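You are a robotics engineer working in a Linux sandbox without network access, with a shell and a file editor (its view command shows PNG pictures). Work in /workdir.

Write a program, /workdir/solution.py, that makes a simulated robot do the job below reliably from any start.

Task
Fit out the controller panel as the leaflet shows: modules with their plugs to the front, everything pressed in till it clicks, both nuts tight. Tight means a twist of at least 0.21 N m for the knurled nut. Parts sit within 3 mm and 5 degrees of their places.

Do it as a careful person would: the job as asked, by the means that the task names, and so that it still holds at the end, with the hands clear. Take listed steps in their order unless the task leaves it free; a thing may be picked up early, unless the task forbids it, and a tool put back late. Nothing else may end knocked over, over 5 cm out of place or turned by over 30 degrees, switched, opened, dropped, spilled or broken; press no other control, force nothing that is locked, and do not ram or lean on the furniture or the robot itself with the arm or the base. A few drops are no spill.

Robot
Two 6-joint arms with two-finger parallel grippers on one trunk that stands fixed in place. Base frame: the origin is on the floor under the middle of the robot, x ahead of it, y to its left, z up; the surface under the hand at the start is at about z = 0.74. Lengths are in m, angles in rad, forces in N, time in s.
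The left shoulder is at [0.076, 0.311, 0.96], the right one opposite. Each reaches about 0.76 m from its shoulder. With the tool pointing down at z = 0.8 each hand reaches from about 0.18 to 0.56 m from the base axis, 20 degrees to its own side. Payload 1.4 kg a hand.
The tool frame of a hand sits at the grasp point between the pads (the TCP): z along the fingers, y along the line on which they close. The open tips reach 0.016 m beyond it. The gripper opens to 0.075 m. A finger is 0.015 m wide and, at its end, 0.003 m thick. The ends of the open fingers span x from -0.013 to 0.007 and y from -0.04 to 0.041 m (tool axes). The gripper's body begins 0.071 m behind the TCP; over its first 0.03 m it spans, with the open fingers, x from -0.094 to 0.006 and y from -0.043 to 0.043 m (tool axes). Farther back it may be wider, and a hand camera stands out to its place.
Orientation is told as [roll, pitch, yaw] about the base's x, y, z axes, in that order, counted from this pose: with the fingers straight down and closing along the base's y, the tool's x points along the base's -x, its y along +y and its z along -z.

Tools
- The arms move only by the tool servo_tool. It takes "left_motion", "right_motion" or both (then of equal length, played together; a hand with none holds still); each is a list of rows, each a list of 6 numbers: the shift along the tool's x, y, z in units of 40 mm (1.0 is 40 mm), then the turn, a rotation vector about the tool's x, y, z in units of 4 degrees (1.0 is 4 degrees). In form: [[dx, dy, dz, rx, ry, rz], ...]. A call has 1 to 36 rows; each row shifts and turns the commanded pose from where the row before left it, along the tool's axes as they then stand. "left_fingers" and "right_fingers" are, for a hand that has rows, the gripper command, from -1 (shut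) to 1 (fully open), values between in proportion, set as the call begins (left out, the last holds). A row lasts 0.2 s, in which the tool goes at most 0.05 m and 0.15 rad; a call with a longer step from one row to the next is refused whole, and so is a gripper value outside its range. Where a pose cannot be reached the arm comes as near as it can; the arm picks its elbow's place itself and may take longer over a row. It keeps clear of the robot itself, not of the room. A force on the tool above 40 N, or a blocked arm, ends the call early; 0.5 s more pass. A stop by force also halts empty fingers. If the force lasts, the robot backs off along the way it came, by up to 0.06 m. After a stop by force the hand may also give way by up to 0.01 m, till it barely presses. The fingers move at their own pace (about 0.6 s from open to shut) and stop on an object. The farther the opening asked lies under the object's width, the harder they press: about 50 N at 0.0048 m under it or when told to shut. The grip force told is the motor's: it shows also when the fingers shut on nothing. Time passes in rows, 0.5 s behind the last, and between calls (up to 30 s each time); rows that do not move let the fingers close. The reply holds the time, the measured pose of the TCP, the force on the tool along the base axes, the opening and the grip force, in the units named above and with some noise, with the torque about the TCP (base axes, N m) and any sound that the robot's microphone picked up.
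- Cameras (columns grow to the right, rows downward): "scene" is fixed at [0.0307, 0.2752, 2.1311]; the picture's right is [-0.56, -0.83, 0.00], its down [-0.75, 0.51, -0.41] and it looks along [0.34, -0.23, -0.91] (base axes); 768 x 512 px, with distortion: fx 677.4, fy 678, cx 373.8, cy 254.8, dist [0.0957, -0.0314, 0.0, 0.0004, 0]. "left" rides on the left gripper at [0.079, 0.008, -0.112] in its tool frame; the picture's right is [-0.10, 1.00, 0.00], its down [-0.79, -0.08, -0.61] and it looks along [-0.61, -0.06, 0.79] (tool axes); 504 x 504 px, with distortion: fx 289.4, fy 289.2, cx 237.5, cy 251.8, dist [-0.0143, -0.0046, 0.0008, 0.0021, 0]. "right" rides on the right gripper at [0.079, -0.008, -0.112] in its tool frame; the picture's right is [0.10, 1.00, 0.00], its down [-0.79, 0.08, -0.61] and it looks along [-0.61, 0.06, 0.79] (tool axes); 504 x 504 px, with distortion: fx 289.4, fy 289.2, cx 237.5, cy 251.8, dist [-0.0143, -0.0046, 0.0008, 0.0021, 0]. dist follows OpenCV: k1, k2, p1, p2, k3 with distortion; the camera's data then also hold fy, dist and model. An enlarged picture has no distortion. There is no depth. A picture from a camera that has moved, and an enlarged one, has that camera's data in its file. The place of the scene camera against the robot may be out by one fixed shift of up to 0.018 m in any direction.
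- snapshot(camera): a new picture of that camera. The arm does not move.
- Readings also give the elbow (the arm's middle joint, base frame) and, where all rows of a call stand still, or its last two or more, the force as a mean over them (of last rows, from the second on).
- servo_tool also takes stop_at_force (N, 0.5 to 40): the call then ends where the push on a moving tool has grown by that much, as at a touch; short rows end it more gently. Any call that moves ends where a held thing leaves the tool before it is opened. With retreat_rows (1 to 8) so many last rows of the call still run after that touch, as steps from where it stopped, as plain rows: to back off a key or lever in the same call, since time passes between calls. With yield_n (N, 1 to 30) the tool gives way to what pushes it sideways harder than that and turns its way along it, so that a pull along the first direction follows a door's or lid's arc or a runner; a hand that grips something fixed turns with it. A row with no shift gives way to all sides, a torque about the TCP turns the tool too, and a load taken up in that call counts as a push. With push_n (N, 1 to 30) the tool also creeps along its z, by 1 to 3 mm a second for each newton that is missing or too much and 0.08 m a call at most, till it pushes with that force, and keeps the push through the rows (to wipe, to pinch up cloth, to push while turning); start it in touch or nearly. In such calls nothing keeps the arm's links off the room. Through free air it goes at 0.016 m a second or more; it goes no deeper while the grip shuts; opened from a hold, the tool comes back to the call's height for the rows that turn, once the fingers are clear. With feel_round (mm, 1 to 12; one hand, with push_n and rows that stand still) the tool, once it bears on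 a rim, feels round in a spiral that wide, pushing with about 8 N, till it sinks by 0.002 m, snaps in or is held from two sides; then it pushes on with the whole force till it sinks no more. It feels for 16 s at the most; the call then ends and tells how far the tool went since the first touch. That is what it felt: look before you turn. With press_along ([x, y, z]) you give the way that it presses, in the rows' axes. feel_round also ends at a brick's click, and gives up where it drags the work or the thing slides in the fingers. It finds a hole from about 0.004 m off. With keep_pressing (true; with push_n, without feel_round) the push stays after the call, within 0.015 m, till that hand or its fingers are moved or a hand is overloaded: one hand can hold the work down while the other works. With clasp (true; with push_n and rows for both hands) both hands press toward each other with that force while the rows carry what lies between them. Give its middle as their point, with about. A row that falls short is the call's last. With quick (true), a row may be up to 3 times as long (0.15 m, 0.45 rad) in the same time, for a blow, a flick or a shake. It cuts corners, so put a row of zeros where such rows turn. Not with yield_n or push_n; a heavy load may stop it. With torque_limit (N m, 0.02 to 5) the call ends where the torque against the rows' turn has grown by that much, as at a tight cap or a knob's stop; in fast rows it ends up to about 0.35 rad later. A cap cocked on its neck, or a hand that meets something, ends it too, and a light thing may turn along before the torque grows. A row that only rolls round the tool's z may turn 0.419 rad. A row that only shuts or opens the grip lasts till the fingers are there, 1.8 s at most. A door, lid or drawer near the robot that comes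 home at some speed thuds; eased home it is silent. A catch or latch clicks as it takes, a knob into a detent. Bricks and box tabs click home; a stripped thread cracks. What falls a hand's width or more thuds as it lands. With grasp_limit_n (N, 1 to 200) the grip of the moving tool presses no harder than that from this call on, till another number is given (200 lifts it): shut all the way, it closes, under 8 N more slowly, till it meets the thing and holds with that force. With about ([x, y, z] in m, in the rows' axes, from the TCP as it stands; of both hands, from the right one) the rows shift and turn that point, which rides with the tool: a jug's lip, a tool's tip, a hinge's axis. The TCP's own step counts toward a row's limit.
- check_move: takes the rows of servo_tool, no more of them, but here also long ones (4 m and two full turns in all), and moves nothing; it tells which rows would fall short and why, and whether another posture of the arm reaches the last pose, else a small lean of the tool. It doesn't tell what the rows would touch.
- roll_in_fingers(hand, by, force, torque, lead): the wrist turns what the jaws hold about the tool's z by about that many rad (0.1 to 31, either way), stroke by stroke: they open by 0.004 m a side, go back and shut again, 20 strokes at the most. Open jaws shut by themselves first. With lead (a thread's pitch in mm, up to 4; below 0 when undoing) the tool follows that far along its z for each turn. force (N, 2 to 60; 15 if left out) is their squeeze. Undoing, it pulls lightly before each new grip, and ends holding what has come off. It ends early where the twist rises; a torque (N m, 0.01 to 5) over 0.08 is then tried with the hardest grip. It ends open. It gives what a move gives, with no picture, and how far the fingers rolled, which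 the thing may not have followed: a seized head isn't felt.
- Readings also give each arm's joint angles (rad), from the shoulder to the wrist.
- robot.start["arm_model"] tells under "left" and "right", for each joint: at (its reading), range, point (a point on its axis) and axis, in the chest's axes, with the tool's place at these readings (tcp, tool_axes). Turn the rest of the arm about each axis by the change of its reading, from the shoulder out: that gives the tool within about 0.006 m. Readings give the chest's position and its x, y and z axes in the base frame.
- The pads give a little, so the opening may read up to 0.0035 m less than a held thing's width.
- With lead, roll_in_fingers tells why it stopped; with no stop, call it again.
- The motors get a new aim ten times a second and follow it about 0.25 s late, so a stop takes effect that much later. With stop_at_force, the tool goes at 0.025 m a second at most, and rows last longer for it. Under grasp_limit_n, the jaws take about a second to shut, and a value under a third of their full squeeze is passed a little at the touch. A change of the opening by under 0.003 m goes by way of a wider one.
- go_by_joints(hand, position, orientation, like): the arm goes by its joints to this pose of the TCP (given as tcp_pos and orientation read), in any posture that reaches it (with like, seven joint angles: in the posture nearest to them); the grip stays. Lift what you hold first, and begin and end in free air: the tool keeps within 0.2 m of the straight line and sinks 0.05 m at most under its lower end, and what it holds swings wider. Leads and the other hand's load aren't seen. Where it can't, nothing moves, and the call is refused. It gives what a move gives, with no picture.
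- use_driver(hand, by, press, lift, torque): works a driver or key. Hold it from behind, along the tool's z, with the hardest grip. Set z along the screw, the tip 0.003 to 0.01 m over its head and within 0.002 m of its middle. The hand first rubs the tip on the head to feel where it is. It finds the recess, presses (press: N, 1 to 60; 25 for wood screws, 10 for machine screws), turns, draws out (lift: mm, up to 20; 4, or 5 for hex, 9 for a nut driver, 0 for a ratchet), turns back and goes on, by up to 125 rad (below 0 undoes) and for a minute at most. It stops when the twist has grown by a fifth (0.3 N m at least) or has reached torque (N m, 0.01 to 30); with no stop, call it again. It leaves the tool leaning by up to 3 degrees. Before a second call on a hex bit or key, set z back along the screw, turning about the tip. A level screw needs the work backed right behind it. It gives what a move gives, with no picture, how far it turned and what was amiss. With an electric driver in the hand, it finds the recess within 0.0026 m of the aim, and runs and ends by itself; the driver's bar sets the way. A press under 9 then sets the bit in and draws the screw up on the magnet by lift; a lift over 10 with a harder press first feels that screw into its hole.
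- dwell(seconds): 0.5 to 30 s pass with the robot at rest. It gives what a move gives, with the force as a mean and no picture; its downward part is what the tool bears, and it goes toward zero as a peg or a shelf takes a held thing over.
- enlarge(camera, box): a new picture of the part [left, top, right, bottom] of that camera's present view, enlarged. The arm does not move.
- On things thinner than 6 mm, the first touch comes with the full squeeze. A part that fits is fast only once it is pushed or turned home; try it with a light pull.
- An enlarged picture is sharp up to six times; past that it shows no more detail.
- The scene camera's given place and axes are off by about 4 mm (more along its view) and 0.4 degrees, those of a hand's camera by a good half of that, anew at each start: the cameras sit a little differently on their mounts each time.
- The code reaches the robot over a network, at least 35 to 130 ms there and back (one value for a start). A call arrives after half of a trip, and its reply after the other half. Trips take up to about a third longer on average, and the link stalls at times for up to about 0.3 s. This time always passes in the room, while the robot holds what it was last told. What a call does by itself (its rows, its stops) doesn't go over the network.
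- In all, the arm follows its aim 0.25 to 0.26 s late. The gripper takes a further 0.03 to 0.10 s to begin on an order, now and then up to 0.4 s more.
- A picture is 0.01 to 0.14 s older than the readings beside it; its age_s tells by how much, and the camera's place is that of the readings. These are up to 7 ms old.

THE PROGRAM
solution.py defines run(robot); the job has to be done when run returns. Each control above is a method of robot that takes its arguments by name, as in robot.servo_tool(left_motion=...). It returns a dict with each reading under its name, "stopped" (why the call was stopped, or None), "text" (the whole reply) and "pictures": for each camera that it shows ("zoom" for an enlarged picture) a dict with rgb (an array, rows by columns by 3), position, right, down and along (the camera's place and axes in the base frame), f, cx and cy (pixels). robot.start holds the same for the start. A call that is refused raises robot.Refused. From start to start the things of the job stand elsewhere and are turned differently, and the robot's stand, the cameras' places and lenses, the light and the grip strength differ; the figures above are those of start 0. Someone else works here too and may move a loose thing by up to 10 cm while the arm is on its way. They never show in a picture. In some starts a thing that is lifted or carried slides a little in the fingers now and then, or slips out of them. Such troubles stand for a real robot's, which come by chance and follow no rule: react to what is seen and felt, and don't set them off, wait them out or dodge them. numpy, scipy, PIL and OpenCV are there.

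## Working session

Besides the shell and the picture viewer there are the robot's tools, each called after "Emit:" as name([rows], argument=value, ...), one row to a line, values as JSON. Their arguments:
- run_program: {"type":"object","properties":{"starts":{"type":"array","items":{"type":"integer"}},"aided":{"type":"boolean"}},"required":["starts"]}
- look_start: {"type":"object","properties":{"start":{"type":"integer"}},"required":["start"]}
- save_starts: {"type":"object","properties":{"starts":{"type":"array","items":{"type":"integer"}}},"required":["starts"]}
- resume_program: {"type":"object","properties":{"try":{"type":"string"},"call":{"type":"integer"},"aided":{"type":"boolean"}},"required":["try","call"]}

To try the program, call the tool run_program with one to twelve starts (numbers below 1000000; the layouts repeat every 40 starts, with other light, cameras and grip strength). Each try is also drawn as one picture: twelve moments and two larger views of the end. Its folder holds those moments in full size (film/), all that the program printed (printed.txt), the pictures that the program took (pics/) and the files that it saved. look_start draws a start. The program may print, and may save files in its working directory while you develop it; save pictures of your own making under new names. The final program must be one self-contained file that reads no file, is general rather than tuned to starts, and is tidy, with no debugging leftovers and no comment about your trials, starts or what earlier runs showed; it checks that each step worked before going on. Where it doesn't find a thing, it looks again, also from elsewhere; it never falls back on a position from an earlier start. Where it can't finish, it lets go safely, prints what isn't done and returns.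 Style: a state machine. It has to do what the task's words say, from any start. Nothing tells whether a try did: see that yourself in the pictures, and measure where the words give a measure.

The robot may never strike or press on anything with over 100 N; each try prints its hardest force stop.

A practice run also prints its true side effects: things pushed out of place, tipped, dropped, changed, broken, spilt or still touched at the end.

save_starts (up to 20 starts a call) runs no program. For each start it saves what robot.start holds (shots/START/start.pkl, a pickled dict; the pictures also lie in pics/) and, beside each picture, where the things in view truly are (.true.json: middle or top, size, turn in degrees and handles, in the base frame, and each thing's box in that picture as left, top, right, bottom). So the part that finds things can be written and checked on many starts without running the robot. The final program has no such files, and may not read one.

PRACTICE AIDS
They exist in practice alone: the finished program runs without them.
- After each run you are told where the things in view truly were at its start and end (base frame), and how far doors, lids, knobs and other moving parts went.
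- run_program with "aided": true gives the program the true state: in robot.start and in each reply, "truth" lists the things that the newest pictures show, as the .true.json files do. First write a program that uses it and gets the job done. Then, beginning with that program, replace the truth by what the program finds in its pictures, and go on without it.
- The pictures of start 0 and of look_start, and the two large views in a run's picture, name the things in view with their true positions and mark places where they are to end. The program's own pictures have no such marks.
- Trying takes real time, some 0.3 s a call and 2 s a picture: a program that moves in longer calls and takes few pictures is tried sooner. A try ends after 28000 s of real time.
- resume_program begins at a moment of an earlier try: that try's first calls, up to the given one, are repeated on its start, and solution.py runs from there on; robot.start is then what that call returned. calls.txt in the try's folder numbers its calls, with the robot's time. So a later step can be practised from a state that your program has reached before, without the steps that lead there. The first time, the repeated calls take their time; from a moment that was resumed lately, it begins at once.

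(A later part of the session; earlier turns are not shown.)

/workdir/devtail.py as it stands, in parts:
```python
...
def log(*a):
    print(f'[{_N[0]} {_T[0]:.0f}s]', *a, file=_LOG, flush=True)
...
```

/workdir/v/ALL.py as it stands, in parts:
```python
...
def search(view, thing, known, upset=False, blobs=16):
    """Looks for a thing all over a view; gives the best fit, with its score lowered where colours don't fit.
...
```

```bash
cd /workdir && cat > e5.py <<'E'
import re,glob,numpy as np
for r in ('029','023'):
  for f in sorted(glob.glob(f'runs/{r}_start*/log.txt')):
    L=[l for l in open(f) if 'panel [' in l and 'rest [' in l]
    if not L: continue
    g=lambda n: np.array(re.search(n+r' \[(.*?)\]',L[0])[1].split(),float)
    sc=[l.split()[4] for l in open(f) if 'search rest' in l]
    try: print(f[5:17],'rest',(g('rest')-g('panel'))[[0,1,5]],sc,'bar',(g('tin bar')-g('panel'))[[0,1,2,3,5]],'fr',(g('fuse rack')-g('panel'))[[0,1,5]])
    except Exception as e: print(f,e)
E
python e5.py; sed -n 1,130p src/g_plan.py
```

```text
029_start161 rest [  85. -265.    0.] ['0.54'] bar [  96. -276.    7.   -5.   52.] fr [  -9. -256.    0.]
029_start164 rest [  86. -264.    0.] ['0.76'] bar [ 199. -246.    0.   -1.   83.] fr [  -8. -256.   -0.]
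029_start173 rest [  85. -264.    0.] ['0.62'] bar [  92. -300.    9.   -0.   92.] fr [ -10. -256.    0.]
029_start174 rest [  86. -266.  180.] ['0.69'] bar [  95. -281.    8.   -1.   86.] fr [  -8. -256.    0.]
029_start177 rest [  84. -265.  180.] ['0.70'] bar [ 114. -306.    6.   26.   77.] fr [ -10. -256.    0.]
029_start43/ rest [  94. -262. -180.] ['0.54'] bar [ 115. -298.    9.   -1.  101.] fr [   0. -257.    0.]
029_start56/ rest [  96. -261.    0.] ['0.52'] bar [ 100. -263.   10.   -1.   96.] fr [   1. -257.    0.]
029_start89/ rest [  86. -265.   -0.] ['0.48'] bar [  89. -302.    9.   -2.   86.] fr [  -8. -256.   -0.]
029_start99/ rest [  95. -261.    0.] ['0.70'] bar [ 143. -246.    0.   -1.   86.] fr [   1. -257.    0.]
023_start121 rest [  85. -264.    0.] ['0.69'] bar [  98. -277.    2.   -4.   53.] fr [  -9. -254.    0.]
023_start122 rest [  85. -264. -179.] ['0.65'] bar [  94. -264.   10.    0.   93.] fr [ -10. -256.    0.]
023_start123 rest [  87. -264. -180.] ['0.65'] bar [ 108. -307.    5.   -0.  101.] fr [  -8. -256.    0.]
023_start126 rest [  94. -263.   -1.] ['0.42'] bar [  73. -267.    5.   -1.   89.] fr [  -7. -256.    0.]
023_start128 rest [  84. -264. -180.] ['0.86'] bar [ 102. -284.    5.   -1.   83.] fr [ -10. -256.    0.]
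023_start130 rest [  83. -265.  180.] ['0.86'] bar [ 118. -285.    6.   24.   94.] fr [ -11. -257.    0.]
023_start132 rest [  86. -264.  180.] ['0.60'] bar [  97. -182.    6.   -5.   69.] fr [  -9. -256.    0.]
023_start135 rest [-341.  498. -124.] ['0.37'] bar [  91. -281.    0.   -1.   89.] fr [  -8. -254.    0.]
023_start137 rest [  85. -264.    0.] ['0.87'] bar [ 115. -305.    6.   27.   77.] fr [  -9. -255.    0.]
023_start138 rest [  87. -263.    1.] ['0.89'] bar [ 139. -278.    0.    0.   81.] fr [-318.  353.  -36.]
023_start139 rest [  86. -264. -180.] ['0.89'] bar [ 134. -251.    0.    0.   86.] fr [  -9. -256.    0.]


# ---------------------------------------------------------------- planning a move

CAMERA_BERTH = 6
AWKWARD = 6.0


class Terrain:
    """The heights of the things on the table, each grown by a few margins."""

    MARGINS = (0, 2, 5, 12)

    def __init__(self, things):
        heights = np.zeros((np.ptp(WORK_AREA, axis=0) / MM).astype(int), np.uint8)
        solids = [apply(thing.pose, solid[2]) for thing in things if thing.pose is not None
                  for solid in thing.shape.solids]
        for points in sorted(solids, key=lambda points: points[:, 2].max()):
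            hull = cv2.convexHull(np.round((points[:, :2] - WORK_AREA[0])[:, ::-1] / MM * 8).astype(np.int32))
            cv2.fillConvexPoly(heights, hull, round((points[:, 2].max() - TABLE_Z) / MM), cv2.LINE_8, 3)
        heights = cv2.erode(heights, np.ones((2, 2)))
        discs = [cv2.getStructuringElement(cv2.MORPH_ELLIPSE, (2 * m + 1, 2 * m + 1)) for m in self.MARGINS]
        self.heights = [cv2.dilate(heights, disc) for disc in discs]

    def crowding(self, poses, points):
        """For each pose, into how many of the margins the points reach."""
        counts = [np.zeros(0, int)]
        last = np.array(self.heights[0].shape) - 1
        for first in range(0, len(poses), 300):
            some = poses[first:first + 300, :3]
            places = np.float32((some[..., :3] @ points.T + some[..., 3:] - np.r_[WORK_AREA[0], TABLE_Z][:, None]) / MM)
            pose, point = np.nonzero(places[:, 2] < self.heights[0].max() + 6)
            x, y, z = places[pose, :, point].T
            cells = (x + 1).astype(int).clip(0, last[0]), (y + 1).astype(int).clip(0, last[1])
            counts.append(sum(np.bincount(pose[(heights[cells] > 0) & (z < heights[cells] + margin / 3 - 0.3)],
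                                          minlength=len(some)) > 0
                              for margin, heights in zip(self.MARGINS, self.heights)))
        return np.concatenate(counts)

    def hit_by(self, poses, points):
        return self.crowding(poses, points) == len(self.MARGINS)

    def veiling(self, eyes, points):
        """For each eye, the share of the points that it can't see."""
        rays = points + np.linspace(0.04, 1, 25)[:, None, None] * (eyes[:, None, None] - points)
        x, y, z = np.moveaxis((rays - np.r_[WORK_AREA[0], TABLE_Z]) / MM, -1, 0)
        last = np.array(self.heights[0].shape) - 1
        tops = self.heights[0][(x + 1).astype(int).clip(0, last[0]), (y + 1).astype(int).clip(0, last[1])]
        return (z < tops - 1.0).any(1).mean(1)


class Grips:
    """Ways to grip a part: the tool's poses in the part's frame before and after the fingers shut."""

    def __init__(self, rows):
        self.rows = rows
        self.entry, self.held = (np.reshape([row[i] for row in rows], (-1, 4, 4)) for i in (0, 1))
        self.span, self.width, self.cost = (np.array([row[i] for row in rows], float) for i in (2, 3, 4))

    def only(self, indices):
        return Grips([self.rows[i] for i in indices])


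@functools.lru_cache(maxsize=None)
def grips_of(kind, up, fine=True):
    """The grips on a part that lies with this axis upward; the coarse ones are enough for looking ahead."""
    shape = kind.make(PAINT["grey"])
    on_rim = kind is NUT and not up[2]
    headings = (90, 270) if on_rim else range(0, 360, 90 if kind is not NUT else 15 if fine else 360)
    rows = []
    for heading in np.array(headings) * DEG:
        forward = turned_about(np.array(up), heading, np.roll(up, 1))
        endwise = bool(kind.foot) and abs(np.cross(up, forward)[2]) > 0.5
        body = shape.corners if endwise else shape.solids[0][2]
        box = frame((body.min(0) + body.max(0)) / 2, np.c_[forward, np.cross(up, forward), up])
        length, width, height = np.ptp(apply(inv(box), body), axis=0) / MM
        depths = [depth for depth in kind.depths if depth < height + 6] or [height - 1]
        if kind is NUT and up[2] < 1:
            depths = (22, 19) if on_rim else (6.5,)
        if width > 65:
            continue
        for lean in [*range(-60, 71, 5), 57.5] if fine else range(-60, 71, 15):
            tool = leaning(0, lean * DEG)
            x, _, z = apply(tool, PAD).T
            for depth in depths if fine else depths[::2]:
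                lift = height / 2 - depth - z.min()
                touching = np.abs(z + lift) < (3 if on_rim else height / 2)
                for ahead in np.array([0, -0.15, -0.3, 0.15] if fine and kind is not NUT else [0]) * length:
                    forth = ahead - x[touching].mean()
                    area = (touching & (np.abs(x + forth) < length / 2)).sum() * 1.5 ** 2
                    cost = (max(depths) - depth) / 6 + abs(ahead) / 10 + abs(lean - 20) / 40 + max(0, 140 - area) / 60
                    cost += endwise * (1.5 if kind is FUSE else 0.5)
                    for skew in np.array(kind.skews if fine else [0]) / (1 + endwise):
                        span = width / np.cos(skew * DEG) + 1.7 * depth * abs(np.tan(skew * DEG))
                        span = min(span, max(width, 62))
                        entry, held = (box @ shift(ahead) @ yawed(angle) @ shift(forth - ahead, 0, lift) @ tool
                                       for angle in (skew * DEG, 0))
                        rows.append((entry, held, round(span), round(width), cost + abs(skew) / 12, (heading, lean)))
    return Grips(rows)


class Move:
    """One hand takes a part with a grip and brings it to a target, which is its seat or a stand on the table."""

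    def __init__(self, hand, grip, target, cost):
        self.hand, self.grip, self.target, self.cost = hand, grip, target, cost
        self.entry, self.held, self.span, self.width = grip[:4]

    @property
    def skew(self):
        return np.linalg.norm(gap(self.entry, self.held)[3:])


def strain(hand, poses, openings, terrain, least_slack=0.05):
    """How awkward each tool pose is; endless where it is out of reach or the gripper would hit something."""
    openings = np.broadcast_to(openings, poses.shape[:-2])
    slack = np.minimum(hand.slack(poses), hand.slack(raised(poses, 40 * MM)) + 0.03)
    cost = np.where(slack > least_slack, 8 * np.maximum(0.25 - slack, 0), np.inf)
    for opening in np.unique(openings[np.isfinite(cost)]):
        these = np.isfinite(cost) & (openings == opening)
        lowest = (poses[these][:, 2, :3] @ gripper_shape(round(opening)).corners.T).min(1) + poses[these][:, 2, 3]
        cost[these] += np.where(lowest < TABLE_Z, np.inf, 0)
        these &= np.isfinite(cost)
        crowding = terrain.crowding(poses[these], gripper_shape(round(opening), berth=CAMERA_BERTH).skin)
        cost[these] += np.array([0, 0.2, 0.8, 2, np.inf])[crowding]
    return cost


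def lenient_strain(hand, poses, openings, terrain):
    """The strain, where poses that are only just out of bounds may be taken at a price."""
```

```bash
cd /workdir; cp -r src src_030; wc -l src/*; cat src/e_hand.py
```

```text
   125 src/a_geo.py
   365 src/b_vis.py
   270 src/c_parts.py
   288 src/d_arm.py
   351 src/e_hand.py
   258 src/f_find.py
   379 src/g_plan.py
   745 src/h_job.py
  2781 total


# ---------------------------------------------------------------- the hands

CLEAR_Z = TABLE_Z + 0.125
SEEN, PLAIN = 0.55, 0.75
ASLANT = 15 * DEG


class Hand(Arm):
    """An arm with its gripper and its camera, among the things on the table."""

    def __init__(self, robot, side, things):
        super().__init__(robot, side)
        self.things = things
        self.way = 1 if side == "left" else -1
        self.lens = Picture(robot.start["pictures"][side])
        self.mount = inv(self.chain.pose(self.q)) @ self.lens.pose
        self.load = self.hold = None
        self.parked = False

    # ------------------------------------------------------------ seeing

    def picture(self, points=None, margin=22):
        """A picture from the hand's camera: the whole view, or enlarged around the points."""
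        if points is None:
            return Picture(self.robot.snapshot(camera=self.side)["pictures"][self.side], self.pose @ self.mount)
        self.lens.pose = self.pose @ self.mount
        pixels = self.lens.project(points)
        low, high = pixels.min(0) - margin, pixels.max(0) + margin
        side = np.clip((high - low).max(), 110, self.lens.size.min())
        return self.enlarged(np.clip((low + high - side) / 2, 0, self.lens.size - side), side)

    def enlarged(self, corner, side):
        reply = self.robot.enlarge(camera=self.side, box=[int(v) for v in np.r_[corner, corner + side]])
        return Picture(reply["pictures"]["zoom"], self.pose @ self.mount, np.sqrt(self.lens.size.min() / side))

    def sharp_pictures(self):
        """Enlarged pictures of the half of the view that the gripper leaves free."""
        side = 0.52 * self.lens.size[0]
        return [self.enlarged(np.array([left, 0]), side) for left in (0, self.lens.size[0] - side)]

    def close_up(self, part, *poses):
        return self.picture(np.vstack([apply(pose, part.shape.corners) for pose in poses]), 40)

    def calibrate(self):
        """Finds how the camera truly sits on the hand from its view of the fingers."""
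        doubt = doubt_of(2.5, 0.25)
        for opening in (FULL_OPENING, 30):
            self.grip(opening)
            edges = finger_edges(self.opening * MM)
            picture = self.picture(apply(self.pose, edges.table[:, :3]), 10)
            picture.pose = self.mount
            fit = find_pose([picture], edges, np.eye(4), doubt, picture.eye, good=1)
            if fit.score > SEEN:
                self.mount, doubt = inv(fit.pose) @ self.mount, fit.doubt + doubt_of(0.2, 0.02)

    def in_front(self, thing, error):
        """What may hide a part of the thing from the camera, to which the table seems moved by an error."""
        pose = self.pose
        others = [(gripper_shape(round(self.opening), False), pose, 0.6 * MM)]
        for other in self.things:
            if other is self.load and other is not thing:
                others.append((other.shape, pose @ self.hold, 0.8 * MM))
            elif other is not thing and other.pose is not None:
                others.append((other.shape, error @ other.pose, min(3 * MM, np.sqrt(other.doubt[0, 0])) - 0.2 * MM))
        return others

    def find(self, thing, picture, guess, doubt, point, error=np.eye(4)):
        picture.pose = self.pose @ self.mount
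        return find_pose([picture], thing.shape, guess, doubt, point, self.in_front(thing, error))

    def sight(self, thing, picture, point=None):
        """Looks for a thing near its known pose and learns from it where the thing and the hand are."""
        point = thing.pose[:3, 3] if point is None else point
        doubt = self.doubt_at(point) + thing.doubt
        fit = self.find(thing, picture, thing.pose, doubt, point)
        if fit.score < SEEN and not thing.loose:
            fit = self.find(thing, picture, thing.pose, 6 * doubt, point)
        if fit.score < SEEN:
            return False
        miss = gap_at(thing.pose, fit.pose, point)
        surprise = miss @ np.linalg.solve(doubt + fit.doubt, miss) / 25
        if surprise > 1 and thing.loose:
            thing.doubt = thing.doubt + np.outer(miss, miss)
        elif surprise > 1:
            self.doubt[:6, :6] += np.diag([2e-3, 3e-3, 3e-3, 9e-3, 6e-3, 6e-3]) ** 2 * min(surprise, 6)
        self.correct(thing, fit, point)
        return True

    def other_way_up(self, part, picture, pose):
        """A pose with the part another way up or round, if one fits the picture plainly better than this one."""
        picture.pose = self.pose @ self.mount
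        middle = apply(pose, part.shape.solids[0][2].mean(0))
        fits = [fit_pose([picture], part.shape, pose @ flip, doubt_of(6, 3), self.in_front(part, np.eye(4)),
                         (14, 8, 4, 3), pivot=middle) for flip in lookalikes(part.kind)]
        merits = [fit.count * (fit.score - SEEN) for fit in fits]
        best = fits[np.argmax(merits)]
        return best.pose if max(merits) > merits[0] + 12 and best.score > PLAIN else None

    def sight_closely(self, part, picture):
        """Sights a part in a close picture, and makes sure which way up and which way round it lies."""
        seen = self.sight(part, picture)
        other = self.other_way_up(part, picture, part.pose)
        if other is not None:
            part.lies(other, doubt_of(2, 2))
        return seen or other is not None

    def sight_load(self, picture, slide, twist, error=np.eye(4), least=SEEN, rises=(0,)):
        """Finds how the load lies in the fingers, where it may have slid by so many mm and degrees.
        Where the opening is no wider than the load, its sides lie flat on the pads."""
        body = self.load.shape.solids[0][2]
        axis = self.hold[:3, np.abs(self.hold[1, :3]).argmax()]
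        squaring = turn_between(axis * np.sign(axis[1]), np.eye(3)[1])
        flat = nudged(self.hold, np.r_[0, 0, 0, squaring], np.zeros(3))
        sides = apply(flat, body)[:, 1]
        pose = self.pose
        if self.opening < np.ptp(sides) / MM + 0.3 and (np.linalg.norm(squaring) < ASLANT or self.load.kind is not BAR):
            hold = frame((0, -sides.mean(), 0)) @ flat
            doubt = doubt_of((slide, 0.6, slide), (0.7, twist, 0.7), pose[:3, :3])
        else:
            hold, doubt = self.hold, doubt_of((slide, 1.5, slide), 2 * twist, pose[:3, :3])
        fit = max((self.find(self.load, picture, raised(pose @ hold, rise * MM), doubt, pose[:3, 3], error)
                   for rise in rises), key=lambda fit: fit.score)
        if fit.score > least:
            self.hold = inv(pose) @ fit.pose
        return fit.score > least

    def search_load(self, picture, slide):
        """Finds the load in the fingers, also where it has slid far. The bar may have rolled, too."""
        if self.load.kind is not BAR:
            return self.sight_load(picture, slide, slide) or self.sight_load(picture, 8, 15)
        if self.sight_load(picture, slide, slide, least=PLAIN):
            return True
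        rolled = self.other_way_up(self.load, picture, self.pose @ self.hold)
        if rolled is not None:
            self.hold = inv(self.pose) @ rolled
        return rolled is not None or self.sight_load(picture, 8, 15, rises=(-5, 0, 5, 10))

    @property
    def holds_firmly(self):
        """Whether the load lies squarely and deep enough in the fingers."""
        lowest = apply(inv(self.hold), PAD * MM)[:, 2].min()
        return self.load.kind is not BAR or abs(self.hold[1, 2]) < ASLANT and lowest < (BAR.height - 4.5) * MM

    def load_in_place(self):
        """Where the load is against the panel, from one close picture; None if the picture doesn't show it."""
        part, panel = self.load, self.load.panel
        picture = self.close_up(part, self.pose @ self.hold, part.goal)
        fit = self.find(panel, picture, panel.pose, doubt_of(2, 0.6), part.goal[:3, 3])
        if fit.score < 0.75 * SEEN:
            return None
        error = fit.pose @ inv(panel.pose)
        if not self.sight_load(picture, 1, 1, error):
            self.sight_load(picture, 5, 8, error, 0.72)
        return inv(error) @ self.pose @ self.hold

    # ------------------------------------------------------------ moving

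    def send(self, aims, opening=None, still=0, **options):
        self.parked = False
        super().send(aims, opening, still, **options)
        if self.load and ("left the tool" in self.stop or self.opening < 4):
            self.load = None
            raise Trouble("the part slipped out of the fingers")
        if self.stop:
            raise (Blocked if "blocked" in self.stop else Trouble)(self.stop)

    def grip(self, opening, **options):
        self.send(self.aim, opening, still=1, **options)

    def lift(self, height, speed=0.4):
        self.glide([raised(self.pose, height * MM)], speed)

    def aloft(self, pose):
        """The pose, raised as far as needed for the gripper and its load to pass over all parts,
        and leaning farther where the arm would be too stretched up there."""
        points = gripper_shape(round(self.opening)).corners
        if self.load:
            points = np.vstack([points, apply(self.hold, self.load.shape.corners)])
        inward = unit(np.cross(UP, self.chain.points[0] - pose[:3, 3]))
        for lean in range(0, 31, 3):
            high = nudged(pose, np.r_[0, 0, 0, inward * lean * DEG])
            high = raised(high, max(0.0, CLEAR_Z - apply(high, points)[:, 2].min()))
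            if self.postures(high)[2] > self.chain.straight + 0.35:
                break
        return high

    def travel(self, goal, opening=None, still=2):
        """Goes up and across, and then more slowly down to the goal."""
        self.adrift |= self.rows > 400 and not self.load
        first, last = self.aloft(self.pose), self.aloft(goal)
        ends = self.solve(np.array([first, last]))
        across = [self.aloft(self.pose_at(q, self.sense)) for q in np.linspace(*ends, 7)[1:-1]]
        if last[2, 3] - goal[2, 3] < 15 * MM:
            self.glide([first] + across + [last, goal], opening=opening, still=still)
        else:
            self.glide([first] + across + [last], opening=opening)
            self.glide([goal], 0.6, still=still)

    def park(self):
        """Swings out to the side, where the arm hides nothing from the scene camera."""
        if not self.parked:
            self.travel(frame((0.07, 0.5 * self.way, 0.94)) @ leaning(1.5 * self.way, 0), still=0)
            self.parked = True

    def look_at(self, point):
        """Goes to where the camera looks down on a point of the table as steeply as it can; gives its picture."""
        outward = unit(point - self.chain.points[0, :2])
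        poses = []
        for slant in np.arange(14, 61, 2) * DEG:
            tool = leaning(np.arctan2(outward[1], outward[0]), slant - 15 * DEG)
            eye = np.r_[point, TABLE_Z + 0.03] + 0.36 * np.r_[-np.sin(slant) * outward, np.cos(slant)]
            poses.append(frame(eye - tool[:3, :3] @ self.mount[:3, 3]) @ tool)
        self.travel(poses[np.argmax(np.minimum(self.slack(np.array(poses)), 0.15))], FULL_OPENING, still=3)
        return self.picture()

    def relax(self):
        """Takes the push off, so that nothing jumps when the fingers open."""
        rest = self.q + self.lag[:, 0]
        self.send([(self.aim + rest) / 2, rest])

    def release(self, margin, step=(0, 0, 0)):
        """Opens the fingers by so many mm, while the tool gives way by a step."""
        self.load = None
        posture = self.q + np.linalg.solve(self.chain.jacobian(self.q, self.pose[:3, 3]), np.r_[step, 0, 0, 0])
        self.send(self.aims_for([posture]) if np.any(step) else self.aim, self.opening + margin, still=1)


class Descent:
    """A short way straight down onto a pose of the tool. It is run again and again in the same manner,
    so that the joints' friction errs alike each time and the miss that was seen can be taken out."""

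    SPOTS = np.mgrid[-16:17, -16:17].transpose(1, 2, 0) * 0.25 * MM

    def __init__(self, hand, goal, point):
        self.hand, self.point = hand, point
        self.path = hand.solve(np.array([raised(goal, height * MM) for height in (14, 10, 6, 2, -2)]))
        self.jacobian = hand.chain.jacobian(self.path[-1], point)
        travel = self.path[-1] - self.path[0]
        leftward = self.jacobian[:2].T @ [np.sin(self.path[-1, 0]), np.cos(self.path[-1, 0])]
        way = np.sign(np.where(np.abs(travel) > 6e-3, travel, leftward + travel))
        rest, width = hand.lag.T
        self.lead = self.friction = rest + width * way
        self.swing = way * (2 * width + np.where(np.abs(travel) > 6e-3, 0, 8e-3))
        self.runs = 0
        # For each spot near the goal, the odds that the hole is truly there; and the spot to try next.
        self.odds = np.exp(-(self.SPOTS ** 2 / (1.3 * MM, 0.9 * MM) / (2.6 * MM, 1.8 * MM)).sum(-1))
        self.spot = np.zeros(2)

    def pushing(self, force, torque=(0, 0, 0), step=(0, 0, 0)):
        """The aim at which the tool, moved on by a step, pushes with this force."""
        return (self.path[-1] + self.lead + np.linalg.solve(self.jacobian, np.r_[step, 0, 0, 0])
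                + self.hand.bend(self.path[-1], force, self.point, torque))

    def run(self, force=3.0):
        hand, top = self.hand, self.path[0] + self.lead
        rising = [hand.q + hand.lag[:, 0], (hand.q + self.path[0]) / 2 + self.lead - 0.7 * self.swing]
        hand.send(rising[self.runs == 0:] + [top - self.swing, top - self.swing, top - self.swing / 3]
                  + list(self.path + self.lead) + [self.pushing(-share * force * UP) for share in (0.5, 1)])
        self.runs += 1

    def take_out(self, miss):
        """Notes that the part didn't go in at this miss, and aims the next run at the likeliest spot."""
        self.odds *= 1 - 0.9 * np.exp(-(np.linalg.norm(self.SPOTS - miss[:2], axis=-1) / MM) ** 4)
        self.spot = self.SPOTS.reshape(-1, 2)[ndimage.gaussian_filter(self.odds, 2.5).argmax()]
        error = np.r_[miss[:2] - self.spot, 0, miss[3:]] * (0.9 if self.runs < 2 else 0.7)
        offset = self.jacobian @ (self.lead - self.friction) - error
        limit = np.repeat([14 * MM, 9 * DEG], 3)
        self.lead = self.friction + np.linalg.solve(self.jacobian, np.clip(offset, -limit, limit))

    def press(self, force, step, steer=(0, 0), wiggle=0.0, twist=0.0):
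        """Pushes down with a force that swells and ebbs again, while the tool moves on by a step.
        It steers and wiggles sideways by so many newtons, and twists to and fro by so many newton metres."""
        swell = np.r_[0, 0.25, 0.5, 0.75, 0.95, [1, 0.92] * (4 if wiggle else 1), 1]
        aims = []
        for i, (grown, share) in enumerate(zip(swell, np.linspace(0, 1, len(swell)))):
            sway = wiggle * (share < 1) * np.array([np.sin(1.25 * i), 0.7 * np.sin(0.75 * i)])
            aims.append(self.pushing((*(np.multiply(steer, 1 - share) + sway), -4 - (force - 4) * grown),
                                     UP * twist * np.sin(0.9 * i) * (share < 1), np.multiply(step, min(1, i / 3))))
        aims += [self.pushing(-ebb * UP, step=step) for ebb in np.linspace(force, 3, 4)[1:]]
        with contextlib.suppress(Blocked):
            self.hand.send(aims)


class Strokes:
    """Turns a nut by swinging the leaning gripper clockwise about its stud, over the widest free arc."""

    OPENING = 48
    FIRM = 0.55

    def __init__(self, hands, nut, terrain):
        self.axis = nut.goal[:3, 3]
        arcs = []
        for hand, lean in itertools.product(hands, range(15, 46, 5)):
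            tool = leaning(0, lean * DEG)
            x, _, z = apply(tool, PAD).T
            grip = shift(-x[np.abs(z - z.min() - 7) < 5].mean(), 0, 3.5 - z.min()) @ tool
            poses = np.array([nut.goal @ yawed(heading * DEG) @ grip for heading in np.arange(120, -121, -7.5)])
            free = np.isfinite(strain(hand, poses, self.OPENING, terrain)) & (hand.slack(raised(poses, 9 * MM)) > 0.14)
            runs = ndimage.label(free)[0]
            arc = poses[free & (runs == np.bincount(runs[free], minlength=1).argmax())]
            spare = max(0, len(arc) - 21) // 2
            arcs.append((len(arc) - 2 * spare - lean / 4, hand, arc[spare:len(arc) - spare]))
        _, self.hand, self.arc = max(arcs, key=lambda entry: entry[0])
        self.lead = np.zeros(6)

    def start(self, height):
        return raised(self.arc[0], height * MM)

    def line_up(self, height):
        """Brings the open fingers to the start of the arc, unless they are there."""
        if np.linalg.norm(gap(self.hand.pose, self.start(height))[:3]) > 4.5 * MM:
            self.hand.glide([self.start(height)], 0.2)

    def turn(self, height):
        """One stroke on the nut at so many mm over its seat, with a grip that slips once the nut is down."""
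        hand = self.hand
        postures = hand.solve(raised(self.arc[1:], height * MM))
        aims = hand.aims_for(postures) + [hand.bend(q, -1.5 * UP, self.axis) for q in postures]
        hand.send([hand.aim, *aims], 0, grasp_limit_n=12)

    def go_back(self, height):
        """Opens the fingers and swings them back to the start of the arc."""
        hand = self.hand
        done = 1 + int(np.argmin([np.linalg.norm(gap(pose, hand.pose)[3:]) for pose in self.arc]))
        back = [*raised(self.arc[:done][::-1], (height + 3) * MM), self.start(height + 1.5), self.start(height)]
        postures = hand.solve(np.array(back))
        aims = hand.aims_for(postures) + np.linspace(0, 1, len(back))[:, None] * self.lead
        hand.send([hand.aim, *aims], self.OPENING, grasp_limit_n=200)
        self.lead = np.clip(self.lead + 0.6 * np.clip(postures[-1] - hand.q, -0.01, 0.01), -0.02, 0.02)

    def tighten(self):
        """Twists the nut ever harder with the full grip; gives the twist that it has stood twice running."""
        hand = self.hand
        hand.send(hand.aim, 0, still=3)
        first, asked, twists = hand.pose, 0.6, [0.0, 0.0]
        while min(twists[-2:]) < self.FIRM and len(twists) < 30 and gap(first, hand.pose)[5] > -45 * DEG:
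            if hand.opening < 22:
                return 0.0
            rest, width = hand.lag.T
            rates = np.linalg.solve(hand.chain.jacobian(hand.q, self.axis), np.r_[0, 0, 0, -UP])
            bend = hand.bend(hand.q, (0, 0, 0), self.axis, -asked * UP)
            before = hand.pose
            hand.send([hand.q + rest + width * np.clip(rates / 0.15, -1, 1) + bend] * 2)
            lever = hand.pose[:3, 3] - self.axis
            twists.append((hand.reading("wrist_torque") + np.cross(lever, hand.reading("wrist_force")))[2])
            if_stalled = twists[-1] - 15 * gap(before, hand.pose)[5]
            asked = min(asked + min(0.75 - twists[-1], 1.2 - if_stalled, 0.2), 1.5)
        hand.relax()
        return min(twists[-2:])
```

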